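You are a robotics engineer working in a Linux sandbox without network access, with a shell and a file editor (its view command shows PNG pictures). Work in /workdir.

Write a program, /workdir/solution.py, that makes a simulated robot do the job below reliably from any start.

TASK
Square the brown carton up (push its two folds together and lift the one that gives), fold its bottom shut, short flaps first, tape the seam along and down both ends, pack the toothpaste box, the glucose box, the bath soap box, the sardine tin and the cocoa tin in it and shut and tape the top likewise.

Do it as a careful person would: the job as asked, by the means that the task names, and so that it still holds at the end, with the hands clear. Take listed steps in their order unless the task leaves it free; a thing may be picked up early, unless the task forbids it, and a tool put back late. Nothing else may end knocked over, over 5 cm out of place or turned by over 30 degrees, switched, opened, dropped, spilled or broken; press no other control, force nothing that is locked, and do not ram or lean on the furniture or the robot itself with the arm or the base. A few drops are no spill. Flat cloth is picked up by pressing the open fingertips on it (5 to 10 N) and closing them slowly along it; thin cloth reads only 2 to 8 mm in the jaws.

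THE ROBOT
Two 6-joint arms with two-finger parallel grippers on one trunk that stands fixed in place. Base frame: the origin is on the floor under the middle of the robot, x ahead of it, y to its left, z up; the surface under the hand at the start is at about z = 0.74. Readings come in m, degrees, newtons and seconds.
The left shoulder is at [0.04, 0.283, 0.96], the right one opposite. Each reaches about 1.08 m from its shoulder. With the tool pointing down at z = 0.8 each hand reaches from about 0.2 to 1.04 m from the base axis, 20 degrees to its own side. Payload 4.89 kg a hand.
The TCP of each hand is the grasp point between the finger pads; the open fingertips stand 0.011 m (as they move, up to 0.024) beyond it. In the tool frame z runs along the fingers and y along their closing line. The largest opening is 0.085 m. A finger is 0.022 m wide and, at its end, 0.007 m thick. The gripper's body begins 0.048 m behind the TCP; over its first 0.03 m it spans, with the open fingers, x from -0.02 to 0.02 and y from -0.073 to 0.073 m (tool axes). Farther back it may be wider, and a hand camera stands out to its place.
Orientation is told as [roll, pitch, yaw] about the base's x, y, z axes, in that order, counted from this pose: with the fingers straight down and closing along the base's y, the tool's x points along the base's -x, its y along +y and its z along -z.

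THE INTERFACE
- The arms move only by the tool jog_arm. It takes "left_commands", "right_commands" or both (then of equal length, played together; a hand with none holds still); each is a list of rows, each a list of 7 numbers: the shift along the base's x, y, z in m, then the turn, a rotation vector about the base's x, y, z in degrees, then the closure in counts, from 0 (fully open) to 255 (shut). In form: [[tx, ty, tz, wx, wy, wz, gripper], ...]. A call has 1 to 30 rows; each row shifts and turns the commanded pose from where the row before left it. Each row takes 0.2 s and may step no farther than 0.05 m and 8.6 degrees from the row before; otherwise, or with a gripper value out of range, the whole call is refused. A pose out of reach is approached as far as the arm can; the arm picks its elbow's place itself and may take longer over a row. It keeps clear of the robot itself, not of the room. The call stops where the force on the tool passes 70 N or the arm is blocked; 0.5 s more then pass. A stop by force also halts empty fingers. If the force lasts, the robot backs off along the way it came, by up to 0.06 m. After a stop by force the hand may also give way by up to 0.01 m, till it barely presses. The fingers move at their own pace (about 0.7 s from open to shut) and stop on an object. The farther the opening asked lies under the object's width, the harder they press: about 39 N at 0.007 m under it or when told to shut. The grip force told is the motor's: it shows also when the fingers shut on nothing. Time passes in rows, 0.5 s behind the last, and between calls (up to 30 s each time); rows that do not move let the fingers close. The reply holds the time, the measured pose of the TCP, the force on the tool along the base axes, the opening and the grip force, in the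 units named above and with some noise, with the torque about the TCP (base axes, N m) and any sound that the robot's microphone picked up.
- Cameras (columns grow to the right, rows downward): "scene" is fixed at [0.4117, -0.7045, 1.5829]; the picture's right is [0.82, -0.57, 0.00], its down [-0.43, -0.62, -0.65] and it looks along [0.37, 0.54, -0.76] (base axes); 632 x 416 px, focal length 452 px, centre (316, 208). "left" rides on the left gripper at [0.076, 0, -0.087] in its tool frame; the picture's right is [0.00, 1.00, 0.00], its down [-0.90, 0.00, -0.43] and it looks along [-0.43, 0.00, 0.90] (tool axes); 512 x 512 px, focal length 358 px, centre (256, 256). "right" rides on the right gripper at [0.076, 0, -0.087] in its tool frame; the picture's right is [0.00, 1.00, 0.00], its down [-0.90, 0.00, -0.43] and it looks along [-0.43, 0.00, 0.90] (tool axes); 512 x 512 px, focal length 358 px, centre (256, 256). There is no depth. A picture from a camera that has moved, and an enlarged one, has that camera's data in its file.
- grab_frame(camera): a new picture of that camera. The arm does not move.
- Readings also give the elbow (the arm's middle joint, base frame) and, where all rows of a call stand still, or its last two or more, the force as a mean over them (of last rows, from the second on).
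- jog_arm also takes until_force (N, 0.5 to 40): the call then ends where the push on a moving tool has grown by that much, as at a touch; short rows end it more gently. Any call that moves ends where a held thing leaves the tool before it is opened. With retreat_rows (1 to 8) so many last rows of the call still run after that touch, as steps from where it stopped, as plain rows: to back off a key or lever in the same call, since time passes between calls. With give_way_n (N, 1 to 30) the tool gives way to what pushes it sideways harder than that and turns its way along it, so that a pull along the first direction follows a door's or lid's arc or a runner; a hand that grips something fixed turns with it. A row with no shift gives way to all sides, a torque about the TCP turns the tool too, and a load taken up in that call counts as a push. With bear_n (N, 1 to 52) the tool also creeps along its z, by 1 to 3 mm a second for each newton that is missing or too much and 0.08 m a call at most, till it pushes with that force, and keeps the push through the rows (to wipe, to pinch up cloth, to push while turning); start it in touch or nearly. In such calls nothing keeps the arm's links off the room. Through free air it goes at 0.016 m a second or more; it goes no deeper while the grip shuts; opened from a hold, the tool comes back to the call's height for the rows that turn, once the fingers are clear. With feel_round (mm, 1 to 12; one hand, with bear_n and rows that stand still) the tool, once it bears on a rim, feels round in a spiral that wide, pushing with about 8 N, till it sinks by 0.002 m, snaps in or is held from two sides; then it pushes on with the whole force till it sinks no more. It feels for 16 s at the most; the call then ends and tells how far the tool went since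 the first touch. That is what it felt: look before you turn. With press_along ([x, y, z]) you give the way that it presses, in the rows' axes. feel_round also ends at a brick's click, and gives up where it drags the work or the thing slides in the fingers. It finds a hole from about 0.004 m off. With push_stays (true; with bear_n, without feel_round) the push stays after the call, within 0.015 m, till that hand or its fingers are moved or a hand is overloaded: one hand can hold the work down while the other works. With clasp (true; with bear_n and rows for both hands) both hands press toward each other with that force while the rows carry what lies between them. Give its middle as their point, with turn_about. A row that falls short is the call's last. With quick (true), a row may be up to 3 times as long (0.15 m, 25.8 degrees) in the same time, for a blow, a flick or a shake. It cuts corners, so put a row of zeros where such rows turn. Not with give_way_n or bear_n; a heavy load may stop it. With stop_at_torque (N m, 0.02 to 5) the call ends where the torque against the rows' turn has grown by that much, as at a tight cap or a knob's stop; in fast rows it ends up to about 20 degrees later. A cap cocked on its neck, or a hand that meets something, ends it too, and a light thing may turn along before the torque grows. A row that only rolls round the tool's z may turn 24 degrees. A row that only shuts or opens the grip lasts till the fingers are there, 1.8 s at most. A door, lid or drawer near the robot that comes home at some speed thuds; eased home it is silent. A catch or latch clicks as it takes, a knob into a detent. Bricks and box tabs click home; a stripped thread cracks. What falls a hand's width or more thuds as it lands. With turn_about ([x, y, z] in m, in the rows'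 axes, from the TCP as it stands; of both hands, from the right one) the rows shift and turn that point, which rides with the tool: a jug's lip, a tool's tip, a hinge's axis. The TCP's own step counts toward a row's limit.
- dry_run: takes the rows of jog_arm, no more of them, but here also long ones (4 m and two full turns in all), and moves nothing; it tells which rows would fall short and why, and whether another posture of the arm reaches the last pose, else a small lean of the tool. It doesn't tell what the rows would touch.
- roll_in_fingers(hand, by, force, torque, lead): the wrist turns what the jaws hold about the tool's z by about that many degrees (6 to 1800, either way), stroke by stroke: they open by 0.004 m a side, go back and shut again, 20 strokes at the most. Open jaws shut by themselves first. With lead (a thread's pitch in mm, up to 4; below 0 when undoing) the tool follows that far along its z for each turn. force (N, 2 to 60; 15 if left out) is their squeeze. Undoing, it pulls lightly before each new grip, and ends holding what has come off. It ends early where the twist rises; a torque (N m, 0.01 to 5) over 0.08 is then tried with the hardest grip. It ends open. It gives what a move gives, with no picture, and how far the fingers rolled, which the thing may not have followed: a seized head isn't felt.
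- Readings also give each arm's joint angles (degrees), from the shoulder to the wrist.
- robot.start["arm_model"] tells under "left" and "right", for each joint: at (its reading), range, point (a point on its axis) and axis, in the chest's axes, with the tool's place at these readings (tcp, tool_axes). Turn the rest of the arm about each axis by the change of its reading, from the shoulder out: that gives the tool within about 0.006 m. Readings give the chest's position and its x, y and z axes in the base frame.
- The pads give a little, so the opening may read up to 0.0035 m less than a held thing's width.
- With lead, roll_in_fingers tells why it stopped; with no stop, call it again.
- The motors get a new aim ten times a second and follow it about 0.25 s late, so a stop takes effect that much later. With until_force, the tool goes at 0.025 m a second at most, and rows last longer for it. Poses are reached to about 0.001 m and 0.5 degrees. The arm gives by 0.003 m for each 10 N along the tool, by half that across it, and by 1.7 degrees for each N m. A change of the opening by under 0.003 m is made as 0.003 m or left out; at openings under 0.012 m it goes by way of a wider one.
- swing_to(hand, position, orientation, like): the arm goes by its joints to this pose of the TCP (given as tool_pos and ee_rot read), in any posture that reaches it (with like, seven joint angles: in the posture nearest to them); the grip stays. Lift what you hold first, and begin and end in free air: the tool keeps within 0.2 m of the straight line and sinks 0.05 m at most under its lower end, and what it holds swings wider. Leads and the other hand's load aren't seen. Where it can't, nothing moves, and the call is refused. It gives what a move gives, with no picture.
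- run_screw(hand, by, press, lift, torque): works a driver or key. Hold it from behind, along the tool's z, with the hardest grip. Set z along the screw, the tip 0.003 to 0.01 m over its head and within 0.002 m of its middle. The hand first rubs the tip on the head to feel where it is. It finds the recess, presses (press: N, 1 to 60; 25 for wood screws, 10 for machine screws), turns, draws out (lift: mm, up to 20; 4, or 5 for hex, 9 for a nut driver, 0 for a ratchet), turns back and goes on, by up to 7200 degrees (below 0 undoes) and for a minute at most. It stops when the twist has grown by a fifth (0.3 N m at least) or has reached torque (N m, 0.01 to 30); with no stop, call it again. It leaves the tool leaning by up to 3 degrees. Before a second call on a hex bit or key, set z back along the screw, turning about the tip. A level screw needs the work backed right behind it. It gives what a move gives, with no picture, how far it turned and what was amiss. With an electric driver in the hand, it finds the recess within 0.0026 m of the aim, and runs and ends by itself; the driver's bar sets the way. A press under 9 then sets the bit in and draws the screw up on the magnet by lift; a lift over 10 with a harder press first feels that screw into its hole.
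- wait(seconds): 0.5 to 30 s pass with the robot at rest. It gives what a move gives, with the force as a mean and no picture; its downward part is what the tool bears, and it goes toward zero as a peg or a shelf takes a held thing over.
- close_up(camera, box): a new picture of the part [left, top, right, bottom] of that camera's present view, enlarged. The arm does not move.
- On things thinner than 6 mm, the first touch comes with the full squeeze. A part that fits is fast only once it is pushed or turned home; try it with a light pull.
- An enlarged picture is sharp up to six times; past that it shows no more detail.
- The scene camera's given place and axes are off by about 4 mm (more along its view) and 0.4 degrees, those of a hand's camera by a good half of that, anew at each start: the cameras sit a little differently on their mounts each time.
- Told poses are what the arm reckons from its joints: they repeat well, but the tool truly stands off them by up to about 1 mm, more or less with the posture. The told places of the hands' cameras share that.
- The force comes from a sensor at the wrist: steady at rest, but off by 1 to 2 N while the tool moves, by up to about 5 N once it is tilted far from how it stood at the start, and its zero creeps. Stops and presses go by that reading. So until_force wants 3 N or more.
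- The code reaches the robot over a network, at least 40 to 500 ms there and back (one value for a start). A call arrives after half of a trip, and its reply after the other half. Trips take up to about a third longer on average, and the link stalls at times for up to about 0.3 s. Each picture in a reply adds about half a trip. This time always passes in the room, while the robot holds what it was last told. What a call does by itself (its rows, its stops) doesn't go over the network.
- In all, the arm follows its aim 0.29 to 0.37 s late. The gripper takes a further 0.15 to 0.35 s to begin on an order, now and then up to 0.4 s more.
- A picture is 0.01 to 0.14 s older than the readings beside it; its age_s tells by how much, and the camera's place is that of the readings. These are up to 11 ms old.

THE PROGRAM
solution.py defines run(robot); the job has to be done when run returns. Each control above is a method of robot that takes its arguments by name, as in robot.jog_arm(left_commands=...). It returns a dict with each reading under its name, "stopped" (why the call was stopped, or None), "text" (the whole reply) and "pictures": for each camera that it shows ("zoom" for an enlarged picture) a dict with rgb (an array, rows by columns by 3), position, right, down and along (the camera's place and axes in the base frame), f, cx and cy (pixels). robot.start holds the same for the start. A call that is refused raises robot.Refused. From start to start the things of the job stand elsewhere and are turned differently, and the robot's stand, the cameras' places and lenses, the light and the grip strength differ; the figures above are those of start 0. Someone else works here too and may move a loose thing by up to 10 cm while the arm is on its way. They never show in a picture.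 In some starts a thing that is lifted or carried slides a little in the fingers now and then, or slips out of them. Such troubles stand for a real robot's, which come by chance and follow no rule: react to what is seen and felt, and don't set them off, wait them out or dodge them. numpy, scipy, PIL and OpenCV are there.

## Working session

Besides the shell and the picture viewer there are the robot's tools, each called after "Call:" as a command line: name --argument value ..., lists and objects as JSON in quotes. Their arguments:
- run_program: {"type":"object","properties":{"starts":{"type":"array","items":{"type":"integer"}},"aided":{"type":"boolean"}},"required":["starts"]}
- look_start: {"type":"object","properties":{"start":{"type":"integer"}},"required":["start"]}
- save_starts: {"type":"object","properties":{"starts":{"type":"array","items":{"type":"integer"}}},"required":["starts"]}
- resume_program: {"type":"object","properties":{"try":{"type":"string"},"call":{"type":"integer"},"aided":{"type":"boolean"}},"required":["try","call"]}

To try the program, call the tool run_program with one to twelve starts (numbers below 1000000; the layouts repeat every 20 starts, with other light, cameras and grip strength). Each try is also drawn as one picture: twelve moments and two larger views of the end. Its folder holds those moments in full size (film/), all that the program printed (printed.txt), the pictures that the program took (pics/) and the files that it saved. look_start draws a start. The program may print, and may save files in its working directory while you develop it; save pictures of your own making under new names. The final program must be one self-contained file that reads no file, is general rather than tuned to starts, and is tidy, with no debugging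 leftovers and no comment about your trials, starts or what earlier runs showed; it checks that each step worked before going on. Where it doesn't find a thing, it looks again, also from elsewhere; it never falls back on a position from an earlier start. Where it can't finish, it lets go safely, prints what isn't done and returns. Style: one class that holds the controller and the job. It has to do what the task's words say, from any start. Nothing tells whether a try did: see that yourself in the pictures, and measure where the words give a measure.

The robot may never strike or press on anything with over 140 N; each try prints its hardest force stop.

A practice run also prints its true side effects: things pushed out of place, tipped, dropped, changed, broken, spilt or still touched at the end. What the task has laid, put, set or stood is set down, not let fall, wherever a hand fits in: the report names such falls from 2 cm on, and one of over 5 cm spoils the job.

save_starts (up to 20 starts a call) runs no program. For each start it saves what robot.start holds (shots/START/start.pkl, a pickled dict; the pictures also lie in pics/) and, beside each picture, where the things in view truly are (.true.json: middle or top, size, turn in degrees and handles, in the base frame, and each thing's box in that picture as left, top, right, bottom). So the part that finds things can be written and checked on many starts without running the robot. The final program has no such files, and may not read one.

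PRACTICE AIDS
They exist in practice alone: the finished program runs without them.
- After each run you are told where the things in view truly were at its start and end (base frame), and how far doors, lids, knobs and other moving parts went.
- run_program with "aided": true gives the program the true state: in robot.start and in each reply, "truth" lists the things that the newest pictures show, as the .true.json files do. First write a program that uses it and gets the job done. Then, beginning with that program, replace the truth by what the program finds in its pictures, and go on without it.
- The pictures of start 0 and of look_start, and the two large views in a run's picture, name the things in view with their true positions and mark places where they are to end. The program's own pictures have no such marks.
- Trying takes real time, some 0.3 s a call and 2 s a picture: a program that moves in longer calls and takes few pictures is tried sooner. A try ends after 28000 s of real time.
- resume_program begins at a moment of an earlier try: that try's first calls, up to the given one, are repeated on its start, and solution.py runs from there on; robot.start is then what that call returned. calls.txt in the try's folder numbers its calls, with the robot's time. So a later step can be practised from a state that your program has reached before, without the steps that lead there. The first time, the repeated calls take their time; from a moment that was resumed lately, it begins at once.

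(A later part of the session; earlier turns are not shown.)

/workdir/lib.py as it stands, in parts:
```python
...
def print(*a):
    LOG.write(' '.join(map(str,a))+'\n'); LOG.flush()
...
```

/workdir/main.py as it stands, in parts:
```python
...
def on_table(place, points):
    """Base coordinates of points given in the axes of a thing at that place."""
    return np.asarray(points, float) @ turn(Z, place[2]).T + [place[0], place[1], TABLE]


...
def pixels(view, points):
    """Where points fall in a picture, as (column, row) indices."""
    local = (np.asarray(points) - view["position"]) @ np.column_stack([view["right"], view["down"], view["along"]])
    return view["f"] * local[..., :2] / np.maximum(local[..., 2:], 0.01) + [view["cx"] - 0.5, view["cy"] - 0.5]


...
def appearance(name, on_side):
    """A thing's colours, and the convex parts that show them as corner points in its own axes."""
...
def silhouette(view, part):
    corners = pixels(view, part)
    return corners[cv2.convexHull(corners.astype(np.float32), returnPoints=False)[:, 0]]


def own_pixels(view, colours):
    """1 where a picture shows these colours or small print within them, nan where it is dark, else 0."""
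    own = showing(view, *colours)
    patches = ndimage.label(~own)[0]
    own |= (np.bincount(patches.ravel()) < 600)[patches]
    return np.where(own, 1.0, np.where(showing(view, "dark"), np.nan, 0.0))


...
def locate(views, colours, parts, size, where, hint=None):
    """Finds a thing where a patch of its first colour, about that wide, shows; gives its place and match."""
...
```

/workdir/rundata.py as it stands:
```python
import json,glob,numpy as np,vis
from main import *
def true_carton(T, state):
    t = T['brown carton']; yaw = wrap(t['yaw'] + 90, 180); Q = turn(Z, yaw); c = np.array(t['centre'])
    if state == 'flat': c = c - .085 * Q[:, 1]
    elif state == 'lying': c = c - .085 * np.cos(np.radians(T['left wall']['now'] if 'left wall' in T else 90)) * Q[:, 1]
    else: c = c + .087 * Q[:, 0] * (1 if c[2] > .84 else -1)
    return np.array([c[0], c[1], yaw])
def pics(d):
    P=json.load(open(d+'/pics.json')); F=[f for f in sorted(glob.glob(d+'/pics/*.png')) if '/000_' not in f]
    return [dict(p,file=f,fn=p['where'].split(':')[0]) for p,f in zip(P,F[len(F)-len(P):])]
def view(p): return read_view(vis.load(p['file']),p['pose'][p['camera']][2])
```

```bash
cd /workdir; sed -n 158,240p runs/023_start21/log.txt | cut -c1-190 | sed 's/ bbf=.*//' ; echo; sed -n 178,235p runs/023_start23/log.txt | cut -c1-230| sed 's/ bbf=.*//'
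```

```text
161 [284] tip_over:724 L(534,-6,867) F(-0.2,-0.5,0.7) w85 R(668,-372,868) F(-1.8,0.2,-3.7) w85  C(682,-160,792)y20t90 lbf=90 rbf=90
162 [286] find_carton:575 L(525,16,1037) F(0.4,-0.3,-0.9) w85 R(675,-396,1038) F(0.1,0.2,-2.6) w85  C(682,-160,792)y20t90 lbf=90 rbf=90
   carton top open [ 0.6009 -0.1913 18.9464] q0.94 (0,-2,-1)
165 [290] approach_good:1040 L(726,208,886) F(-0.1,0.8,0.5) w85  C(682,-160,792)y20t90 rbf=90
   thing sardine tin [ 0.7271  0.2086 -8.0087]  q1.00 (2,-0,-0) on
167 [292] take_good:1051 L(727,208,793) F(-0.1,0.7,0.3) w79  C(682,-160,792)y20t90 rbf=90
168 [293] take_good:1052 L(727,209,780) F(-1.3,-0.6,3.1) w79 STOP row 1 (left hand): the force on the tool changed by as much as w  C(682,-160,792)y20t90 rbf=90
   MISHAP RuntimeError('the fingers met something at the sardine tin')
169 [295] let_go:1197 L(727,209,780) F(-0.4,-0.1,3.0) w79  C(682,-160,792)y20t90 rbf=90
170 [296] let_go:1206 L(727,209,780) F(-0.3,0.1,0.5) w85  C(682,-160,792)y20t90 rbf=90
171 [299] let_go:1207 L(727,208,1020) F(-0.8,0.2,-0.4) w85 
172 [302] look_over:491 L(450,110,1240) F(0.3,0.2,-0.6) w85 
   thing sardine tin [ 0.782   0.2261 -7.3662]  q1.00 (1,0,-0) on
174 [305] approach_good:1040 L(782,226,886) F(0.5,-0.1,-0.4) w85 
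   thing sardine tin [ 0.7832  0.226  -6.5902]  q1.00 (2,-0,0) on
176 [307] take_good:1051 L(783,226,792) F(-0.4,0.1,0.4) w78 
177 [309] take_good:1052 L(783,226,767) F(0.4,0.2,0.1) w78 
178 [311] take_good:1054 L(783,226,767) F(-0.9,0.7,2.6) w56 
179 [312] take_good:1060 L(783,226,829) F(0.1,0.2,-1.5) w56 
180 [314] put_in:1110 L(783,226,988) F(-0.3,1.0,-1.7) w56 
181 [316] watch_carton:583 R(698,-474,1040) F(-0.1,0.5,-2.9) w85  C(682,-160,792)y20t90 rbf=90
   carton top open [ 0.5982 -0.192  20.493 ] q0.93 (-3,-1,0)
183 [319] put_in:1117 L(606,-141,988) F(0.2,0.4,-1.5) w56  C(682,-160,792)y20t90 fbf=90 lbf=90
184 [329] lower_good:1064 L(606,-141,774) F(0.4,0.3,0.4) w56 STOP row 5 (left hand): the force on the tool changed by as much as w 
185 [330] lower_good:1067 L(606,-141,774) F(0.4,0.6,-0.3) w64 
186 [332] put_in:1121 L(606,-141,987) F(0.3,-0.5,0.0) w64  C(682,-160,792)y20t90 fbf=90 lbf=90
187 [336] approach_good:1040 L(812,163,922) F(-0.9,0.8,-0.8) w85  C(682,-160,792)y20t90 rbf=90
   thing glucose box [  0.8916   0.1348 -85.1107] SIDE q0.91 (-2,-0,-0) on
189 [338] move_good:1093 L(883,132,819) F(-0.8,0.9,-1.0) w0  C(682,-160,792)y20t90 rbf=90
190 [339] press:470 L(883,132,818) F(-0.7,0.6,-1.0) w0  C(682,-160,792)y20t90 rbf=90
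191 [340] press:470 L(883,133,817) F(-0.8,1.1,-1.0) w0  C(682,-160,792)y20t90 rbf=90
192 [340] press:470 L(883,132,815) F(-0.8,0.4,-0.4) w0  C(682,-160,792)y20t90 rbf=90
193 [341] press:470 L(883,132,814) F(-0.8,0.7,-0.8) w0  C(682,-160,792)y20t90 rbf=90
194 [342] press:470 L(883,132,813) F(-0.8,0.6,-1.0) w0  C(682,-160,792)y20t90 rbf=90
195 [343] press:470 L(883,132,812) F(-0.6,0.0,-1.4) w0  C(682,-160,792)y20t90 rbf=90
196 [344] press:470 L(883,133,810) F(-0.8,0.7,-1.8) w0  C(682,-160,792)y20t90 rbf=90
197 [345] press:470 L(883,132,809) F(-1.0,0.7,-1.7) w0  C(682,-160,792)y20t90 rbf=90
198 [346] press:470 L(883,132,807) F(-0.8,1.1,-1.2) w0  C(682,-160,792)y20t90 rbf=90
199 [347] press:470 L(883,132,806) F(-0.8,0.3,-1.0) w0  C(682,-160,792)y20t90 rbf=90
200 [348] press:470 L(883,132,806) F(-1.2,0.6,2.5) w0  C(682,-160,792)y20t90 rbf=90
   MISHAP RuntimeError('nothing is where a hand should press')
201 [349] let_go:1197 L(883,132,806) F(-1.0,0.7,2.5) w0  C(682,-160,792)y20t90 rbf=90
202 [351] let_go:1206 L(883,133,806) F(-0.5,2.2,2.3) w11  C(682,-160,792)y20t90 rbf=90
203 [353] let_go:1207 L(861,140,1033) F(-0.4,-0.2,-1.7) w11 
204 [356] look_over:491 L(449,110,1240) F(0.4,0.1,0.1) w85 
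   thing glucose box [  0.8982   0.1385 -84.9433]  q0.78 (2,-2,0) on
206 [359] look_over:491 L(680,110,1200) F(-0.3,0.4,0.2) w85 
   thing glucose box [  0.8979   0.139  -85.8616] SIDE q0.77 (2,-1,-1) on
208 [361] look_over:491 L(540,110,1140) F(0.2,0.5,-0.4) w85  C(682,-160,792)y20t90 rbf=90
   thing glucose box [  0.8928   0.1389 -84.9353] SIDE q0.84 (-3,-1,0) on
210 [364] look_over:491 L(750,110,1120) F(-0.2,0.1,0.0) w85  C(682,-160,792)y20t90 rbf=90
   thing glucose box [  0.8989   0.1391 -85.0191]  q0.75 (3,-1,-0) on
212 [367] seek:522 L(610,-157,1021) F(0.2,0.7,-0.1) w85  C(682,-160,792)y20t90 fbf=90 lbf=90
   thing glucose box [  0.8837   0.1316 -82.4191] SIDE q0.00 (-12,-8,3) in
   thing glucose box [0. 0. 0.] SIDE q0.00 (-896,-140,85) in
214 [371] approach_good:1040 L(810,167,922) F(-0.4,0.7,-2.0) w85  C(682,-160,792)y20t90 rbf=90
   thing glucose box [  0.8928   0.1397 -85.2104] SIDE q0.90 (-3,-0,-0) on
216 [373] move_good:1093 L(885,138,820) F(-0.8,-0.1,-0.8) w0  C(682,-160,792)y20t90 rbf=90
217 [374] press:470 L(885,138,818) F(-0.8,0.2,-1.3) w0  C(682,-160,792)y20t90 rbf=90
218 [375] press:470 L(885,138,816) F(-0.2,0.2,-1.0) w0  C(682,-160,792)y20t90 rbf=90
219 [376] press:470 L(885,138,815) F(-0.5,0.4,-1.3) w0  C(682,-160,792)y20t90 rbf=90
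220 [376] press:470 L(885,138,813) F(-0.6,0.2,-0.9) w0  C(682,-160,792)y20t90 rbf=90
221 [378] press:470 L(885,138,812) F(-0.1,0.0,-1.1) w0  C(682,-160,792)y20t90 rbf=90
222 [378] press:470 L(885,138,811) F(-0.6,0.6,-1.1) w0  C(682,-160,792)y20t90 rbf=90
223 [379] press:470 L(885,138,809) F(-0.7,0.5,-0.9) w0  C(682,-160,792)y20t90 rbf=90
224 [380] press:470 L(885,138,807) F(-0.5,0.6,-1.3) w0  C(682,-160,792)y20t90 rbf=90
225 [381] press:470 L(885,138,807) F(-1.4,0.5,-1.2) w0  C(682,-160,792)y20t90 rbf=90
226 [382] press:470 L(884,138,806) F(-1.4,0.4,1.3) w0  C(682,-160,792)y20t90 rbf=90
227 [383] press:470 L(884,138,806) F(-1.6,0.4,1.2) w0  C(682,-160,792)y20t90 rbf=90
228 [384] press:470 L(884,138,806) F(-1.9,0.4,1.9) w0  C(682,-160,792)y20t90 rbf=90
   MISHAP RuntimeError('nothing is where a hand should press')
229 [385] let_go:1197 L(884,138,806) F(-1.8,0.3,2.1) w0  C(682,-160,792)y20t90 rbf=90
230 [388] let_go:1206 L(884,138,806) F(-1.7,1.0,3.8) w10  C(682,-160,792)y20t90 rbf=90
231 [390] let_go:1207 L(863,146,1032) F(-0.3,0.5,-1.7) w11 
232 [393] look_over:491 L(450,110,1240) F(-0.5,0.2,-0.1) w85 
   thing glucose box [  0.8936   0.1383 -85.6078] SIDE q0.74 (-2,-2,-1) on
234 [396] look_over:491 L(680,110,1199) F(-0.1,0.0,-0.4) w85 
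   thing glucose box [  0.8985   0.1389 -85.132 ] SIDE q0.80 (2,-1,-0) on
236 [398] look_over:491 L(540,110,1140) F(0.1,0.2,-0.5) w85  C(682,-160,792)y20t90 rbf=90
   thing glucose box [  0.898    0.139  -85.0625]  q0.86 (2,-1,-0) on
238 [401] approach_good:1040 L(816,167,913) F(-0.7,0.7,-0.6) w85  C(682,-160,792)y20t90 rbf=90
   thing glucose box [  0.8992   0.1383 -84.9596]  q1.00 (3,-2,0) on
240 [404] move_good:1093 L(892,137,809) F(-0.7,-0.2,-0.3) w0  C(682,-160,792)y20t90 rbf=90

181 [326] tip_over:724 L(496,-49,868) F(-1.5,3.0,1.4) w85 R(628,-411,867) F(0.4,-0.5,-1.5) w85  C(642,-203,792)y20t90 lbf=90 rbf=90
182 [328] find_carton:575 L(485,-26,1038) F(-0.2,1.4,0.9) w85 R(635,-436,1037) F(0.0,0.2,-0.9) w85  C(642,-203,792)y20t90 lbf=90 rbf=90
   carton top open [ 0.5625 -0.2309 21.5185] q0.93 (3,1,2)
185 [334] approach_good:1040 L(524,119,886) F(0.0,0.6,0.5) w85  C(642,-203,792)y20t90 lbf=90 rbf=90
   thing sardine tin [   0.5256    0.1201 -134.7696]  q1.00 (1,0,0) on
187 [337] take_good:1051 L(526,120,793) F(0.4,0.1,0.4) w79  C(642,-203,792)y20t90 lbf=90
188 [338] take_good:1052 L(526,120,780) F(0.0,0.2,0.0) w79 STOP row 1 (left hand): the force on the tool changed by as much as w  C(642,-203,792)y20t90 lbf=90
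   MISHAP RuntimeError('the fingers met something at the sardine tin')
189 [340] let_go:1197 L(526,120,780) F(0.1,0.1,0.2) w79  C(642,-203,792)y20t90 lbf=90
190 [341] let_go:1206 L(525,120,780) F(-0.2,0.4,0.1) w85  C(642,-203,792)y20t90 lbf=90
191 [344] let_go:1207 L(526,120,1020) F(0.0,0.3,-0.7) w85  C(642,-203,792)y20t90 fbf=90
192 [346] look_over:491 L(450,110,1239) F(0.5,-0.1,0.1) w85 
   thing sardine tin [   0.5926    0.1057 -135.8783]  q0.98 (-2,-0,0) on
194 [350] approach_good:1040 L(517,149,899) F(-0.8,0.8,2.6) w85  C(642,-203,792)y20t90 rbf=90
   thing sardine tin [   0.5931    0.1075 -135.315 ]  q1.00 (-2,2,1) on
196 [352] move_good:1093 L(589,118,796) F(-1.6,1.2,1.8) w0  C(642,-203,792)y20t90 lbf=90
197 [353] press:470 L(589,119,796) F(-1.4,0.9,2.0) w0  C(642,-203,792)y20t90 lbf=90
198 [354] press:470 L(589,118,794) F(-1.2,0.9,2.1) w0  C(642,-203,792)y20t90 lbf=90
199 [355] press:470 L(589,119,793) F(-1.0,1.5,1.9) w0  C(642,-203,792)y20t90 lbf=90
200 [356] press:470 L(589,119,792) F(-1.5,1.5,3.4) w0  C(642,-203,792)y20t90 lbf=90
201 [357] press:470 L(588,119,792) F(-1.4,1.4,6.9) w0  C(642,-203,792)y20t90 lbf=90
202 [358] move_good:1095 L(576,112,792) F(1.1,2.5,6.6) w0  C(642,-203,792)y20t90 fbf=90 lbf=90
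203 [360] move_good:1097 L(541,131,898) F(-1.9,0.8,1.6) w0  C(642,-203,792)y20t90 lbf=90
204 [365] approach_good:1040 L(580,100,886) F(-0.3,0.0,0.2) w85  C(642,-203,792)y20t90 lbf=90
   thing sardine tin [   0.5824    0.0996 -135.6629]  q1.00 (0,1,0) on
206 [369] move_good:1093 L(579,106,798) F(-0.9,0.6,1.6) w0  C(642,-203,792)y20t90 fbf=90 lbf=90
207 [370] press:470 L(579,106,796) F(-1.7,0.9,2.1) w0  C(642,-203,792)y20t90 fbf=90 lbf=90
208 [371] press:470 L(579,106,794) F(-1.5,0.4,1.6) w0  C(642,-203,792)y20t90 fbf=90 lbf=90
209 [372] press:470 L(579,106,793) F(-1.5,0.5,2.0) w0  C(642,-203,792)y20t90 fbf=90 lbf=90
210 [373] press:470 L(578,106,792) F(-1.6,0.6,1.9) w0  C(642,-203,792)y20t90 fbf=90 lbf=90
211 [374] press:470 L(578,106,792) F(-1.4,0.4,4.5) w0  C(642,-203,792)y20t90 fbf=90 lbf=90
212 [375] press:470 L(578,106,792) F(-1.5,0.2,6.8) w0  C(642,-203,792)y20t90 fbf=90 lbf=90
213 [376] move_good:1095 L(577,106,792) F(0.7,1.6,7.6) w0  C(642,-203,792)y20t90 fbf=90 lbf=90
214 [378] move_good:1097 L(542,128,898) F(-1.3,0.9,2.1) w0  C(642,-203,792)y20t90 lbf=90
215 [383] approach_good:1040 L(580,99,886) F(-0.3,0.2,0.4) w85  C(642,-203,792)y20t90 lbf=90
   thing sardine tin [   0.5807    0.0997 -135.8113]  q1.00 (1,1,0) on
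217 [384] take_good:1051 L(581,100,793) F(-0.4,-0.3,0.8) w68  C(642,-203,792)y20t90 fbf=90 lbf=90
218 [386] take_good:1052 L(581,100,766) F(-0.4,-0.4,0.0) w68  C(642,-203,792)y20t90 fbf=90 lbf=90
219 [388] take_good:1054 L(581,100,766) F(-0.6,-0.2,0.4) w56  C(642,-203,792)y20t90 fbf=90 lbf=90
220 [390] take_good:1060 L(581,99,828) F(-0.5,-0.3,-0.1) w46 STOP row 4 (left hand): the held thing left the tool; the commanded p  C(642,-203,792)y20t90 fbf=90 lbf=90
   MISHAP RuntimeError('stopped in row 4 (left hand): the held thing left the tool; the commanded pose is now the measured one')
221 [391] let_go:1197 L(581,99,828) F(-0.1,-0.1,-0.3) w0  C(642,-203,792)y20t90 fbf=90 lbf=90
222 [393] let_go:1206 L(581,99,828) F(-0.6,0.0,-0.3) w11  C(642,-203,792)y20t90 fbf=90 lbf=90
223 [395] let_go:1207 L(580,100,1040) F(0.0,0.4,0.0) w11  C(642,-203,792)y20t90 fbf=90
224 [397] look_over:491 L(450,110,1240) F(-0.5,0.1,1.1) w85 
   thing sardine tin [   0.5812    0.0987 -140.5674]  q1.00 (-2,-0,0) on
226 [401] approach_good:1040 L(581,99,886) F(-0.3,-0.2,0.1) w85  C(642,-203,792)y20t90 lbf=90 rbf=90
   thing sardine tin [   0.5833    0.0991 -140.8067]  q1.00 (0,0,0) on
228 [405] move_good:1093 L(580,104,797) F(-1.1,0.7,1.8) w0  C(642,-203,792)y20t90 fbf=90 lbf=90
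229 [406] press:470 L(580,104,796) F(-1.4,0.7,2.2) w0  C(642,-203,792)y20t90 fbf=90 lbf=90
230 [407] press:470 L(580,104,795) F(-1.1,0.9,2.3) w0  C(642,-203,792)y20t90 fbf=90 lbf=90
231 [408] press:470 L(580,104,794) F(-1.4,1.2,2.4) w0  C(642,-203,792)y20t90 fbf=90 lbf=90
232 [409] press:470 L(580,104,792) F(-1.8,1.0,3.5) w0  C(642,-203,792)y20t90 fbf=90 lbf=90
233 [410] press:470 L(580,104,792) F(-1.8,0.9,5.1) w0  C(642,-203,792)y20t90 fbf=90 lbf=90
234 [411] press:470 L(580,104,792) F(-2.1,0.9,5.4) w0  C(642,-203,792)y20t90 fbf=90 lbf=90
235 [412] move_good:1095 L(576,105,792) F(0.2,0.8,4.5) w0  C(642,-203,792)y20t90 fbf=90 lbf=90
236 [414] move_good:1097 L(542,125,898) F(-1.4,0.8,1.4) w0  C(642,-203,792)y20t90 lbf=90
237 [418] approach_good:1040 L(580,100,886) F(0.0,0.4,0.8) w85  C(642,-203,792)y20t90 lbf=90
```

```bash
cd /workdir; sed -n 236,312p runs/023_start23/log.txt | cut -c1-230| sed 's/ C(.*//'; tail -3 runs/023_start23/printed.txt; python3 - <<'E'
import rundata
P=rundata.pics('runs/023_start23')
for p in P:
    if 235<p['n']<300: print(p['n'],p['fn'],p['file'][-14:],{k:(v.get('centre'),v.get('tilt')) for k,v in p['truth'].items() if 'cocoa' in k})
E
```

```text
   thing sardine tin [   0.58      0.1002 -140.7229]  q1.00 (0,0,0) on
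239 [420] take_good:1051 L(580,100,793) F(0.1,0.6,-0.4) w69 
240 [422] take_good:1052 L(580,100,766) F(-0.3,0.4,0.6) w69 
241 [424] take_good:1054 L(580,100,767) F(-0.1,0.3,0.8) w56 
242 [426] take_good:1060 L(580,100,828) F(-0.1,-0.2,-2.2) w56 
243 [428] put_in:1110 L(559,100,988) F(-1.1,-0.1,-1.3) w56 
244 [429] watch_carton:583 R(672,-510,1040) F(-0.3,0.2,-0.8) w85 
   carton top open [ 0.5645 -0.2308 19.9521] q0.90 (5,0,-0)
246 [433] put_in:1117 L(566,-180,988) F(0.3,0.6,-1.3) w56  bbf=90
247 [442] lower_good:1064 L(565,-180,774) F(-1.3,0.3,-1.0) w56 STOP row 5 (left hand): the force on the tool changed by as much as w  bbf=90
248 [445] lower_good:1067 L(564,-180,773) F(-0.3,0.2,0.6) w64  bbf=90
249 [448] put_in:1121 L(564,-181,988) F(-0.2,0.1,-0.5) w64  bbf=90
250 [451] approach_good:1040 L(660,39,885) F(-0.7,0.4,0.6) w80 
   thing glucose box [  0.6591   0.0402 142.7911]  q0.96 (0,-1,-0) on
252 [453] take_good:1051 L(659,40,807) F(0.0,0.0,0.3) w72  bbf=90
253 [456] take_good:1052 L(659,40,766) F(-0.5,0.2,0.7) w72  bbf=90
254 [458] take_good:1054 L(659,40,766) F(-2.2,0.5,4.2) w50  bbf=90
255 [459] take_good:1060 L(659,40,827) F(0.0,0.0,-1.7) w50  bbf=90
256 [461] put_in:1110 L(660,60,987) F(0.1,-0.3,-1.7) w50 
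257 [463] watch_carton:583 R(672,-510,1040) F(0.2,-0.3,-0.6) w85 
   carton top open [ 0.5641 -0.2305 19.9351] q0.94 (4,1,-0)
259 [466] put_in:1117 L(592,-248,987) F(-0.3,0.5,-1.9) w50  bbf=90
260 [475] lower_good:1064 L(593,-249,779) F(-0.6,0.5,-0.5) w50 STOP row 5 (left hand): the force on the tool changed by as much as w  bbf=90
261 [476] lower_good:1067 L(593,-249,779) F(-0.1,0.1,0.3) w58  bbf=90
262 [478] put_in:1121 L(592,-248,988) F(0.1,-0.1,0.3) w58  bbf=90
263 [483] approach_good:1040 L(768,-33,900) F(-0.5,1.5,2.1) w84 
   thing cocoa tin [  0.7691  -0.0313 -96.1379]  q0.93 (0,1,0) on
265 [484] take_good:1051 L(769,-31,824) F(-1.5,1.2,1.5) w76 
266 [487] take_good:1052 L(768,-31,780) F(-1.4,2.0,1.5) w76 
267 [489] take_good:1054 L(768,-31,780) F(-1.4,1.6,1.4) w54 
268 [491] take_good:1060 L(768,-31,842) F(-0.9,1.4,-0.3) w54 
269 [493] put_in:1110 L(740,0,1002) F(-1.1,0.8,0.3) w54 
270 [494] watch_carton:583 R(672,-510,1040) F(0.1,0.0,-0.6) w85 
   carton top open [ 0.5642 -0.2306 19.9012] q0.95 (4,1,-0)
272 [497] put_in:1117 L(593,-309,1002) F(-0.8,1.0,0.1) w54  bbf=90
273 [507] lower_good:1064 L(595,-309,788) F(-1.6,1.5,4.0) w54 ## the left forearm leant on something, up to 27 N bbf=90
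274 [509] put_in:1121 L(593,-308,1002) F(-0.2,0.7,0.5) w54 ## the left forearm leant on something, up to 27 N bbf=90
275 [511] put_in:1117 L(574,-259,1002) F(-0.6,0.9,0.1) w54  bbf=90
276 [519] lower_good:1064 L(574,-259,829) F(-0.6,1.2,0.4) w54 STOP row 5 (left hand): the force on the tool changed by as much as w  bbf=90
277 [520] lower_good:1067 L(574,-259,829) F(-0.8,1.1,0.8) w63  bbf=90
278 [522] put_in:1121 L(574,-259,1002) F(-0.9,1.6,1.1) w63  bbf=90
279 [525] approach_good:1040 L(440,-0,886) F(-0.1,0.4,0.1) w83  bbf=90
   thing bath soap box [  0.4402   0.0002 -59.6309]  q1.00 (-1,0,0) on
281 [528] take_good:1051 L(440,0,799) F(-0.6,-0.3,-0.2) w75  bbf=90
282 [530] take_good:1052 L(440,0,766) F(-0.3,-0.1,1.1) w75  bbf=90
283 [532] take_good:1054 L(440,-0,766) F(-0.8,0.4,0.9) w52  bbf=90
284 [533] take_good:1060 L(440,-0,828) F(-0.3,0.3,-1.4) w52  bbf=90
285 [536] put_in:1110 L(560,60,988) F(0.2,-0.5,-1.3) w52 
286 [538] watch_carton:583 R(672,-510,1040) F(0.0,0.1,-0.3) w85 
   carton top open [ 0.5641 -0.2303 19.9371] q0.93 (4,1,-0)
288 [541] put_in:1117 L(565,-180,987) F(-0.3,0.4,-1.2) w52  bbf=90
289 [549] lower_good:1064 L(565,-181,804) F(-0.8,0.9,-0.6) w52 STOP row 5 (left hand): the force on the tool changed by as much as w  bbf=90
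290 [550] lower_good:1067 L(565,-181,804) F(-0.8,0.7,0.2) w60  bbf=90
291 [553] put_in:1121 L(565,-180,988) F(-0.1,-0.1,0.3) w60  bbf=90
292 [556] approach_good:1040 L(719,153,886) F(0.4,-0.2,0.1) w70 
   thing toothpaste box [  0.6999   0.1594 -19.4809]  q1.00 (-0,0,1) on
294 [558] take_good:1051 L(719,152,800) F(-0.2,0.1,0.0) w62 
295 [560] take_good:1052 L(719,152,766) F(0.0,-0.2,1.2) w62 
296 [562] take_good:1054 L(719,152,766) F(-1.0,-0.1,2.4) w40 
297 [564] take_good:1060 L(720,153,828) F(-0.5,0.6,-1.8) w40 
298 [566] put_in:1110 L(720,133,988) F(-0.6,0.1,-1.2) w40 
299 [567] watch_carton:583 R(672,-510,1040) F(-0.2,0.1,-0.7) w85 
   carton top open [ 0.5642 -0.2304 19.8661] q0.94 (5,1,-0)
301 [570] put_in:1117 L(592,-249,988) F(0.0,-0.1,-0.9) w40  bbf=90
302 [576] lower_good:1064 L(592,-248,858) F(-0.3,0.3,-0.9) w40 STOP row 4 (left hand): the force on the tool changed by as much as w  bbf=90
303 [578] put_in:1121 L(592,-248,987) F(-0.7,0.4,-1.8) w40  bbf=90
304 [579] put_in:1117 L(565,-181,988) F(-1.0,0.3,-1.1) w40  bbf=90
305 [587] lower_good:1064 L(566,-181,833) F(-0.2,0.7,1.4) w40 STOP row 4 (left hand): the force on the tool changed by as much as w  bbf=90
306 [589] put_in:1121 L(565,-180,988) F(-0.8,0.5,-1.4) w40  bbf=90
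307 [590] put_in:1117 L(598,-266,989) F(-0.3,0.6,-1.0) w40  bbf=90
308 [596] lower_good:1064 L(599,-266,859) F(0.2,-0.1,-0.5) w40 STOP row 4 (left hand): the force on the tool changed by as much as w  bbf=90
309 [598] put_in:1121 L(599,-266,988) F(0.0,0.2,-1.7) w40  bbf=90
   MISHAP RuntimeError('the toothpaste box does not go into the carton')
310 [600] let_go:1197 L(599,-266,988) F(-0.3,0.2,-1.5) w40  bbf=90
311 [603] put_back:1074 L(719,152,828) F(-0.7,0.1,-0.6) w40 
312 [607] lower_good:1064 L(720,152,766) F(-0.8,0.3,-0.9) w40 STOP row 2 (left hand): the force on the tool changed by as much as w 
313 [608] lower_good:1067 L(720,152,766) F(-1.2,-0.1,0.9) w48 
Mishap: the toothpaste box does not go into the carton
Mishap: the toothpaste box does not go into the carton
Giving up: the toothpaste box is still outside. Not done: pack the toothpaste box, shut and tape the top.
238 find_thing s/279_left.png {'cocoa tin': ([0.769, -0.032, 0.762], 0)}
245 watch_carton /286_right.png {'cocoa tin': ([0.769, -0.032, 0.762], 0)}
251 find_thing s/293_left.png {'cocoa tin': ([0.769, -0.032, 0.762], 0)}
258 watch_carton /300_right.png {'cocoa tin': ([0.769, -0.032, 0.762], 0)}
264 find_thing s/307_left.png {'cocoa tin': ([0.769, -0.032, 0.762], 0)}
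271 watch_carton /314_right.png {'cocoa tin': ([0.74, -0.001, 0.983], 0)}
280 find_thing s/324_left.png {'cocoa tin': ([0.574, -0.26, 0.809], 6)}
287 watch_carton /332_right.png {'cocoa tin': ([0.574, -0.26, 0.809], 6)}
293 find_thing s/338_left.png {'cocoa tin': ([0.574, -0.26, 0.809], 6)}
```

```bash
cd /workdir; grep -h "##" runs/02[123]_start*/log.txt | grep -v "heard" | cut -c1-220 | head -20; grep -c leant runs/02*/log.txt; for r in 022_start0 023_start21 023_start26 022_start9; do echo $r; grep -A9 "thing cocoa" runs/$r/log.txt | grep -E "lower_good" | cut -c1-150; done; cat geo.py | head -60; cat ik.py | head -60
```

```text
126 [214] tape_seam:807 L(628,-98,954) F(-0.7,3.5,19.3) w0 R(478,83,1023) F(2.7,-0.5,-7.1) w22 M0.20 ## the left forearm leant on something, up to 22 N bbf=90 btf=2 C(506,-229,876)y21t90 fbf=53 lbf=90 rbf=90
143 [234] tape_seam:816 L(628,-99,955) F(1.3,0.2,17.9) w0 R(502,18,1042) F(-0.7,0.9,-9.8) w22 M0.43 ## the left forearm leant on something, up to 5 N bbf=90 C(510,-238,876)y21t90 fbf=53 lbf=90 lw=92 rbf=90
144 [236] tape_seam:818 L(629,-98,954) F(4.2,-1.0,16.8) w0 R(501,16,1069) F(-7.6,-1.2,-10.3) w22 M0.18 ## the left forearm leant on something, up to 13 N bbf=90 btf=2 C(511,-238,877)y21t90 fbf=53 lbf=90 lw=92 rbf=90
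145 [238] leave_seam:822 L(593,210,1085) F(0.0,0.4,0.6) w0 R(504,17,1071) F(3.1,-0.2,-5.6) w22 M0.26 ## the left forearm leant on something, up to 7 N bbf=53 C(512,-238,876)y21t90 fbf=53 lbf=89 lw=92 rbf=89
273 [507] lower_good:1064 L(595,-309,788) F(-1.6,1.5,4.0) w54 ## the left forearm leant on something, up to 27 N bbf=90 C(642,-203,792)y20t90 fbf=90 lbf=90
274 [509] put_in:1121 L(593,-308,1002) F(-0.2,0.7,0.5) w54 ## the left forearm leant on something, up to 27 N bbf=90 C(642,-203,792)y20t90 fbf=90
191 [378] lower_good:1064 L(631,-269,787) F(-1.4,0.9,1.7) w53 STOP row 5 (left hand): the force on the tool changed by as much as w ## the left forearm leant on something, up to 5 N bbf=90 C(682,-160,792)y20t90 fbf=90 lb
runs/020_start0/log.txt:0
runs/020_start14/log.txt:0
runs/020_start2/log.txt:0
runs/020_start7/log.txt:0
runs/021_start0/log.txt:0
runs/021_start14/log.txt:0
runs/021_start2/log.txt:0
runs/021_start7/log.txt:0
runs/022_start0/log.txt:0
runs/022_start14/log.txt:0
runs/022_start7/log.txt:0
runs/022_start9/log.txt:4
runs/023_start21/log.txt:0
runs/023_start23/log.txt:2
runs/023_start26/log.txt:1
runs/023_start35/log.txt:0
runs/024_start26/log.txt:0
runs/024_start35/log.txt:0
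runs/024_start7/log.txt:0
runs/024_start9/log.txt:0
runs/025_start26/log.txt:0
runs/025_start35/log.txt:0
022_start0
24 [48] lower_good:908 L(726,160,781) F(0.3,-0.1,0.8) w53 STOP row 1 (left hand): the force on the tool changed by as much as w  C(796,-198,742)y-4t0 
25 [49] lower_good:911 L(726,160,781) F(0.1,0.0,-0.3) w77  C(796,-198,742)y-4t0 lw=2
023_start21
272 [476] lower_good:1064 L(628,-272,788) F(0.4,0.2,-0.1) w53 STOP row 5 (left hand): the force on the tool changed by as much as w  bbf=90 C(682,-160
023_start26
191 [378] lower_good:1064 L(631,-269,787) F(-1.4,0.9,1.7) w53 STOP row 5 (left hand): the force on the tool changed by as much as w ## the left forear
022_start9
import numpy as np
from kin import *
from scipy.spatial import cKDTree
def boxpts(lo,hi,res=0.004):
    ax=[np.linspace(a,b,max(2,int(np.ceil((b-a)/res))+1)) for a,b in zip(lo,hi)]
    G=np.stack(np.meshgrid(*ax,indexing='ij'),-1); m=np.ones(G.shape[:3],bool); m[1:-1,1:-1,1:-1]=False
    return G[m]
def link(a,b,r,xw):
    a,b=np.array(a),np.array(b); d=unit(b-a); n=np.array([-d[1],d[0]]); L=np.linalg.norm(b-a)
    o=[a+d*t+n*s for t in np.linspace(0,L,int(L/.004)+2) for s in(-r,r)]+[c+r*np.array([np.cos(t),np.sin(t)]) for c in(a,b) for t in np.linspace(0,6.28,10)]
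    return np.array([[x,p[0],-p[1]] for p in o for x in np.linspace(-xw,xw,5)])
def tipext(w):
    s=(w/2+0.008-0.0125)/0.0572; return 0.011+0.0572*(np.sqrt(1-s*s)-0.747)*0.87
_c={}
def hand(w):
    w=round(w,3)
    if w in _c: return _c[w]
    e=tipext(w); f=w/0.085; y=w/2
    P={}
    P['pad']=boxpts([-.011,y,e-.0375],[.011,y+.007,e],.003)
    P['finger']=boxpts([-.008,y+.007,e-.04],[.008,y+.0125,e-.006],.003)
    a=np.radians(np.interp(f,[0,1],[-42,7])); top=np.array([.0306,.084])+.032*np.array([np.cos(a),np.sin(a)])
    bot=np.array([y+.025,.049-e]); inn=np.array([y+.008,.044-e])
    P['knuckle']=np.vstack([link(top,bot,.0065,.0135),link([.0306,.084],top,.0065,.008),link(bot,inn,.005,.0135)])
    P['inner']=link([.0125,.077],inn,.0065,.0195)
    P={k:np.vstack([v,v*[1,-1,1]]) for k,v in P.items()}
    P['palm']=np.vstack([boxpts([-.015,-.022,-.07],[.015,.022,-.048]),boxpts([-.015,-.043,-.1],[.015,.043,-.07])])
    P['base']=np.array([[.04*np.cos(t),.04*np.sin(t),-h] for t in np.linspace(0,6.28,40) for h in np.arange(.1,.29,.006)])
    P['conn']=boxpts([-.054,-.0175,-.12],[-.03,.0175,-.083])
    P['cam']=np.vstack([boxpts([-.012,-.014,-.025],[.012,.014,0])@turn(Y,-25.5).T+[.076,0,-.087],boxpts([.04,-.005,-.125],[.07,.005,-.103])])
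    names=np.concatenate([[k]*len(v) for k,v in P.items()]); _c[w]=(np.vstack(list(P.values())),names); return _c[w]
def world(p,R,w): P,n=hand(w); return P@R.T+p,n
def sdf(P,box):
    c,A,h=box; q=np.abs((P-c)@A)-h
def carton(c,ang,depth=0.187):
    """c: centre at the long hinge plane; ang: dict L,R,N,F in degrees"""
    B={}
    for k,w,half,dz,ln in(('L',Y,.122,-.004,.082),('R',-Y,.122,-.004,.082),('N',-X,.087,0,.12),('F',X,.087,0,.12)):
        a=np.radians(ang.get(k,0)); d=-w*np.sin(a)+Z*np.cos(a); n=w*np.cos(a)+Z*np.sin(a); t=np.cross(w,Z)
        B[k]=(c+w*half+dz*Z+.043*d,np.column_stack([d,n,t]),np.array([.043,.00175,ln]))
        B['wall'+k]=(c+w*half+(dz-depth)/2*Z,np.column_stack([Z,w,t]),np.array([(depth+dz)/2,.00175,ln]))
    return B
def clear(p,R,w,B,lim=0.012):
    P,n=world(p,R,w); o=[]
    for k,b in B.items():
        d=sdf(P,b)
        for part in dict.fromkeys(n[d<lim]): o.append(f"{k}:{part}{d[n==part].min()*1000:.0f}")
    return ' '.join(o)
def between(a,b):
    P,n=world(*a); Q,m=world(*b); d,i=cKDTree(P).query(Q); j=d.argmin(); return f"{n[i[j]]}-{m[j]}{d[j]*1000:.0f}"
def seg(a,b,r): n=int(np.linalg.norm(b-a)/.012)+2; return np.column_stack([np.linspace(a,b,n),np.full(n,r)])
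def links(a):
    t,R,P,A=a.fk(a.q); w3=t-.242*R[:,2]; e=P[1]+(P[2]-P[1])-A[1]*((P[2]-P[1])@A[1]); lat=unit(P[4]-P[3]); rad=unit(w3-P[4])
    return np.vstack([seg(P[1],e,.055),seg(e,P[2],.06),seg(P[2],P[3],.04),seg(P[3]-.02*lat,P[4],.041),seg(P[4]-.02*rad,w3,.041),seg(w3-.02*R[:,2],t-.13*R[:,2],.04)])
def cyl(c,r,z0,z1): return np.array([[c[0]+q*np.cos(t),c[1]+q*np.sin(t),z] for t in np.linspace(0,6.28,int(r*900)+8) for z in np.linspace(z0,z1,8) for q in((r,r*.6,r*.2) if z in(z0,z1) else (r,))])
GUN=np.vstack([cyl((.0365,.011),.054,.003,.053),cyl((.0365,.011),.014,.053,.058),cyl((.1415,-.048),.012,.003,.055),boxpts([-.153,-.025,.013],[-.02,-.004,.045],.007),boxpts([-.02,-.05,0],[.10,.02,.003],.008),boxpts([.10,-.055,0],[.135,-.02,.003],.008),boxpts([.12,-.04,.003],[.135,-.022,.055],.007)])
def body(a,w,gun=None):
    P,n=world(a.p,a.Rc,w); B=np.vstack([np.column_stack([P[::3],np.zeros(len(P[::3]))]),links(a)])
    if gun is not None: B=np.vstack([B,np.column_stack([gun,np.zeros(len(gun))])])
from geo import *
def ik(sg,p,R):
    B=np.array([.06,sg*.42,.96]); z=R[:,2]; W=p-.242*z; d=W-B; r=np.hypot(*d[:2])
    ph=np.arctan2(d[1],d[0])+sg*np.arcsin(min(1,.1333/r)); D=np.array([np.cos(ph),np.sin(ph),0]); L=sg*np.array([D[1],-D[0],0])
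    A=sg*unit(np.cross(L,z)); w2=W-.0997*A; w1=w2-.1333*L; a,b=(w1-B)@D,(w1-B)[2]; l=np.hypot(a,b)
    slack=.8172-l; l=min(l,.817)
    j3=np.pi-np.arccos((.425**2+.3922**2-l*l)/(2*.425*.3922)); j1=np.arctan2(a,b)-np.arccos((.425**2+l*l-.3922**2)/(2*.425*l))
    el=B+.425*(np.sin(j1)*D+np.cos(j1)*Z); j4=np.arctan2(A[2],A@D)+j1+j3
    j5=np.arccos(z@L); j6=np.arctan2(-sg*(A@R[:,1]),-(A@R[:,0]))
    q=np.degrees([-sg*ph,j1,j3,j4,j5,j6])
    S=np.vstack([seg(B+.138*L,el+.138*L,.055),seg(el+.138*L,el,.06),seg(el,w1,.04),seg(w1-.02*L,w2,.041),seg(w2-.02*A,W,.041),seg(W-.02*z,p-.13*z,.04)])
    return q,slack,S
def whole(sg,p,R,w,gun=None):
    q,slack,S=ik(sg,p,R); P,n=world(p,R,w); P=P[::4]
    if gun is not None: P=np.vstack([P,gun[::2]])
    return q,slack,np.vstack([np.column_stack([P,np.zeros(len(P))]),S])
if __name__=='__main__':
    for h,sg in(('left',1),('right',-1)):
        a=Arm(h); p,R=np.array([.55,sg*.05,.9]),turn(Y,-30)@turn(X,-sg*25)@rpy(0,0,-sg*50); a.to(p,R); print(a.q,ik(sg,p,R)[:2])
```

```bash
cd /workdir; cat mock.py; ls runs/023_start23/film; grep -n "^27[0-9]" runs/023_start23/calls.txt | cut -c1-250
```

```text
import sys,pickle,collections,numpy as np
import ik as K
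import main as M
from main import *
from scipy.spatial import cKDTree
np.set_printoptions(precision=3, suppress=True, linewidth=200)
S=pickle.load(open('tmp/survey.pkl','rb'))
def where():
    f=sys._getframe(2)
    while f.f_code.co_name in('move','fly','follow','<dictcomp>','<listcomp>','set_opening','travel','jog_arm','press','roll'): f=f.f_back
    return f'{f.f_code.co_name}:{f.f_lineno}'
def sdf(B,c,A,h): q=np.abs((B[:,:3]-c)@A)-h; return np.linalg.norm(np.maximum(q,0),axis=1)+np.minimum(q.max(1),0)-B[:,3]
def part(b,p,R): return '[%.2f,%.2f,%.2f r%.2f]'%(*((b[:3]-p)@R),b[3])
class Robot:
    Refused=KeyError
    def __init__(s,L):
        s.P={'left':(np.array([.58,.2,1.03]),down(0)),'right':(np.array([.52,-.21,1.07]),down(0))}; s.w={'left':OPEN,'right':OPEN}; s.t=0; s.L=L
        s.start=s.read(); s.bad={}; s.j6={'left':0,'right':0}; s.calls=0; s.B={}
        F=L['fixed']; s.leaf=None
        if 'carton leaflet' in L['T']: s.leaf=L['T']['carton leaflet']+[0,0,90]
        else:
            G=F[(F[:,0]<F[:,0].min()+.03)] if len(F) else None; F=F[(F[:,1]>-.7)&(F[:,1]<.2)&(F[:,0]>L['near']+.38)]; G=F[F[:,0]<F[:,0].min()+.025]; s.leaf=np.array([F[:,0].min()+.0965,(G[:,1].min()+G[:,1].max())/2,0])
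        s.leafpts=on_table(s.leaf,[(u,v,z) for z in np.linspace(0,.265,22) for u in(-.0965+z*.55,.0965-z*.1) for v in np.linspace(-.21,.21,30)]+[(u,v,z) for z in np.linspace(0,.25,15) for u in np.linspace(-.0965+z*.55,.0965,8) for v in(-.21,.21)]); s.leaft=cKDTree(s.leafpts)
    def read(s):
        r={'stopped':None,'text':'snap','time_s':s.t}
        for h,(p,R) in s.P.items(): r.update({h+'_tool_pos':p.copy(),h+'_ee_rot':Rotation.from_matrix(R@down(0).T).as_euler('xyz',degrees=True),h+'_wrist_force':[0,0,0],h+'_grip_width':s.w[h]})
        return r
    def note(s,w,k,v,lim):
        if v<lim: key=(s.job.phase,w,k); s.bad[key]=min(s.bad.get(key,9e9),v)
    def jog_arm(s,left_commands=None,right_commands=None,until_force=None):
        C={h:c for h,c in(('left',left_commands),('right',right_commands)) if c}; w=where(); n=len(next(iter(C.values()))); s.t+=.7+.2*n; s.calls+=1; j=s.job
        assert n<=30
        for i in range(n):
            for h,c in C.items():
                r=np.array(c[i]); assert np.linalg.norm(r[:3])<=.05 and np.linalg.norm(r[3:6])<=8.6,(w,r)
                if until_force: s.t+=max(0,np.linalg.norm(r[:3])/.025-.2)/len(C)
                s.P[h]=(s.P[h][0]+r[:3],turn(r[3:6],1)@s.P[h][1]); s.w[h]=float(np.interp(r[6],[0,140,200,255],[OPEN,.038,.02,0]))
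            if i%2 and i<n-1: continue
            for h in SIDE:
                if h not in C and h in s.B: continue
                p,R=s.P[h]; gun=None; held=h=='right' and j.gun_in_hand
                if held: G=R@(turn(Y,-25)@down(180)).T; gun=(K.GUN-GUN_GRIP)@G.T+p
                q,slack,B=K.whole(SIDE[h],p,R,max(s.w[h],.022 if held else 0),gun); s.B[h]=B
                if h not in C: continue
                H=h[0].upper(); s.note(w,H+' reach',slack*1000,4); s.note(w,H+' j3',164-q[2],3); s.note(w,H+' j4',q[3]+66,5); s.note(w,H+' j5',min(q[4],180-q[4]),14)
                s.j6[h]+=wrap(q[5]-s.j6[h]); s.note(w,H+' j6',175-abs(s.j6[h]),4)
                far=np.linalg.norm(B[:,:3]-p,axis=1)>.062
                if gun is not None and p[2]<.8: far&=B[:,2]>.8
                on=far&(B[:,0]+B[:,3]>s.L['near'])
                s.note(w,H+' table'+(part(B[on][(B[on,2]-B[on,3]).argmin()],p,R) if on.any() else ''),(B[on,2]-B[on,3]).min()*1000-740 if on.any() else 99,10)
                near=np.linalg.norm(B[:,:3]-p,axis=1)<.4
                s.note(w,H+' beam',sdf(B[near],np.array([.04,0,.78]),np.eye(3),np.array([.10,.5,.05])).min()*1000,5)
                s.note(w,H+' leaf',(s.leaft.query(B[:,:3],distance_upper_bound=.1)[0]-B[:,3]).min()*1000,15)
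                if j.places and not j.gun_in_hand and not w.startswith(('take_gun','return_gun')):
                    s.note(w,H+' gun',(cKDTree(on_table(j.places['tape gun'],K.GUN)).query(B[:,:3],distance_upper_bound=.1)[0]-B[:,3]).min()*1000,5)
                for nme in GOODS:
                    if nme in j.places and nme!=j.current:
                        l,ww,hh=GOODS[nme][0]; k=.85 if nme==ROUND else 1; s.note(w,H+' '+nme[:4],sdf(B,on_table(j.places[nme],[0,0,hh/2]),turn(Z,j.places[nme][2]),np.array([l*k,ww*k,hh])/2).min()*1000,3)
                if j.box is not None and not w.startswith(('tip_over','fold_','square_up','pinch')):
                    hu,hv,ht,hollow=j.box; d=sdf(B[far],j.at(0,0,ht/2),j.axes(),np.array([hu,hv,ht/2]))
                    if hollow: d=np.maximum(d,-sdf(B[far],j.at(0,0,ht),j.axes(),np.array([hu-.0035,hv-.0035,ht-.007]))-2*B[far,3])
                    s.note(w,H+' carton'+str(j.current)[:4]+part(B[far][d.argmin()],p,R),d.min()*1000,-8 if held and w.startswith('tape_seam') else 4)
            s.note(w,'arms',K.gap(s.B['left'],s.B['right'])[0]*1000,12) if np.linalg.norm(s.P['left'][0]-s.P['right'][0])<.5 else 0
        return s.read()
    def wait(s,seconds): s.t+=seconds; return s.read()
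class Job(CartonPacker):
    phase='start'; current=None; box=None; moved=(); gun_in_hand=None
    def picture(s,c): s.robot.t+=.3
    def survey(s,lookouts):
        for l in lookouts: s.look_over(SIDE,*l)
        L=s.robot.L; s.carton=L['carton'].copy(); s.places={k:v.copy() for k,v in L['places'].items()}; s.near_edge,s.left_edge,s.fixed=L['near'],L['left'],L['fixed']
    def see_carton(s,v,stages):
        s.stage=state=stages[0]
        s.box=None if state=='flat' else (.137,.124,.177,0) if 'lying' in state else (.089,.124,HEIGHT[state]+.003,'open' in state)
        s.phase=state; return 1
    def sighting(s,n,v,w,base=0): return 1,s.places[n],False
    def hub_offset(s): s.gun_in_hand=True; return np.zeros(3)
    def taped(s,v): return True
    def succeeds(s,step,*a,hands=None): step(*a); return True
    def press(s,d,force,far,rest=None):
        g=.004+force/3000 if force!=16 else 0; s.move({h:[shifted(s.aim[h],g*w)] for h,w in d.items()}); s.robot.t+=2; return dict.fromkeys(d,g)
    def roll(s,path,inward,force,rest,depth):
        for st in path: s.move({'right':[shifted(s.roller_pose(*st),.002*inward)]},step=.012)
        return .003
    def pinch_flap(s,h): s.set_opening(h,SHUT); s.creased.add(h)
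    def set_opening(s,h,o):
        super().set_opening(h,o)
        if h=='right' and o>0: s.gun_in_hand=None
    def width(s,h): return .022 if h=='right' else GOODS[s.current][0][1] if s.current else .085
    def take_good(s,n,*a): s.current=n; super().take_good(n,*a)
    def approach_good(s,n,*a): s.current=None; return super().approach_good(n,*a)
    def lifting_place(s,n,h): r=super().lifting_place(n,h); s.lifts=getattr(s,'lifts','')+f' {apart(r,s.places[n])*100:.0f}'; return r
    def lower_good(s,n,p,h,lo,hi): return super().lower_good(n,p,h,lo+(lo>0)*{'bath':.027,'toot':.04}.get(n[:4],0),hi)
    def move_good(s,n,k,g): s.current=n; a=s.places[n]; super().move_good(n,k,g); s.moved+=(f"{n[:4]}{'' if g else '-drag'}{(s.places[n]-a)[:2]}",)
    def slide_flat(s,g): s.moved+=(f'flat{g-s.carton}',); super().slide_flat(g)
    def force(s,h): w=where(); s.k=getattr(s,'k',0)+1; return (SIDE[h]*s.axes()[:,1]*(12 if np.linalg.norm(s.aim['left'][0]-s.aim['right'][0])<.275 else 0)) if w.startswith(('tip_over','<genexpr>')) else np.array([0,0,9. if s.aim['right'][0][2]<.888 else 0])
    def move(s,ways,step=.045,sweep=8.4,guard=None):
        if guard==6 and step==.005: super().move({'right':[shifted(s.aim['right'],.016*s.axes()[:,1])]}); return True
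        if guard==4: ways={h:[shifted(w[-1],.008*Z)] for h,w in ways.items()}
        return super().move(ways,step,sweep,guard) or guard==4
def one(k):
    r=Robot(S[k]); j=Job(r); r.job=j
    try: j.run()
    except RuntimeError as e: print(k,'FAIL',e)
    return k,f'{k} t={r.t:.0f} calls={r.calls} edge {j.near_edge:.2f} work {j.work_place[:2]} '+' '.join(j.moved)+' lifts'+getattr(j,'lifts',''),r.bad
if __name__=='__main__':
    from multiprocessing import Pool
    ks=[int(a) for a in sys.argv[1:]] or range(20); allb=collections.defaultdict(list)
    for k,o,bad in Pool(2).imap(one,ks):
        print(o,flush=True)
        for key,v in bad.items(): allb[key].append((round(v),k))
    for key,v in sorted(allb.items(),key=lambda x:(x[0][0],int(x[0][1].split(':')[1]))): v.sort(); print(*key,len(v),' '.join(f'{a}@{k}' for a,k in v[:5]))
00_0s.png
01_35s.png
02_74s.png
03_96s.png
04_141s.png
05_200s.png
06_287s.png
07_395s.png
08_566s.png
09_664s.png
10_783s.png
11_888s.png
270:270 494.5 s jog_arm
271:271 494.7 s grab_frame
272:272 497.3 s jog_arm
273:273 507.0 s jog_arm
274:274 509.4 s jog_arm
275:275 510.7 s jog_arm
276:276 518.8 s jog_arm
277:277 520.2 s jog_arm
278:278 522.2 s jog_arm
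279:279 525.2 s jog_arm
```

```bash
cd /workdir; cat > tmp/g1.py <<'E'
import sys; sys.path.insert(0,'.')
import rundata, numpy as np, cv2
from main import *
P={p['n']:p for p in rundata.pics('runs/023_start21')}
ims=[]
for n in (188,205,207,209,237,239):
    p=P[n]; v=rundata.view(p); im=v['rgb'][...,::-1].copy(); t=p['truth']['glucose box']; print(n,t['centre'],t['yaw'],t['tilt'],end=' ')
    for side,c in((False,(0,255,0)),(True,(0,0,255))):
        col,parts=appearance('glucose box',side)
        pl,q=locate([v],col,parts,.05,lambda g:g[...,0]>.4,np.array([*t['centre'][:2],t['yaw']])); print(round(q,2),end=' ')
        cv2.polylines(im,[silhouette(v,on_table(pl,parts[0])).round().astype(np.int32)],True,c,1)
    print()
    c=pixels(v,np.array(t['centre'])).astype(int); pad=cv2.copyMakeBorder(im,128,128,128,128,0); o=cv2.copyMakeBorder((np.nan_to_num(own_pixels(v,col),nan=.5)*255).astype(np.uint8),128,128,128,128,0)
    ims.append(np.vstack([pad[c[1]:c[1]+256,c[0]:c[0]+256],cv2.cvtColor(o[c[1]:c[1]+256,c[0]:c[0]+256],cv2.COLOR_GRAY2BGR)]))
cv2.imwrite('tmp/m.png',np.hstack(ims))
E
python3 tmp/g1.py
```

```text
188 [0.894, 0.135, 0.76] 95.0 0 0.99 0.91 
205 [0.896, 0.14, 0.76] 95.0 0 0.78 0.77 
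207 [0.896, 0.14, 0.76] 95.0 0 0.74 0.78 
209 [0.896, 0.14, 0.76] 95.0 0 0.83 0.84 
237 [0.896, 0.14, 0.76] 95.0 0 0.86 0.85 
239 [0.896, 0.14, 0.76] 95.0 0 1.0 0.89 
```

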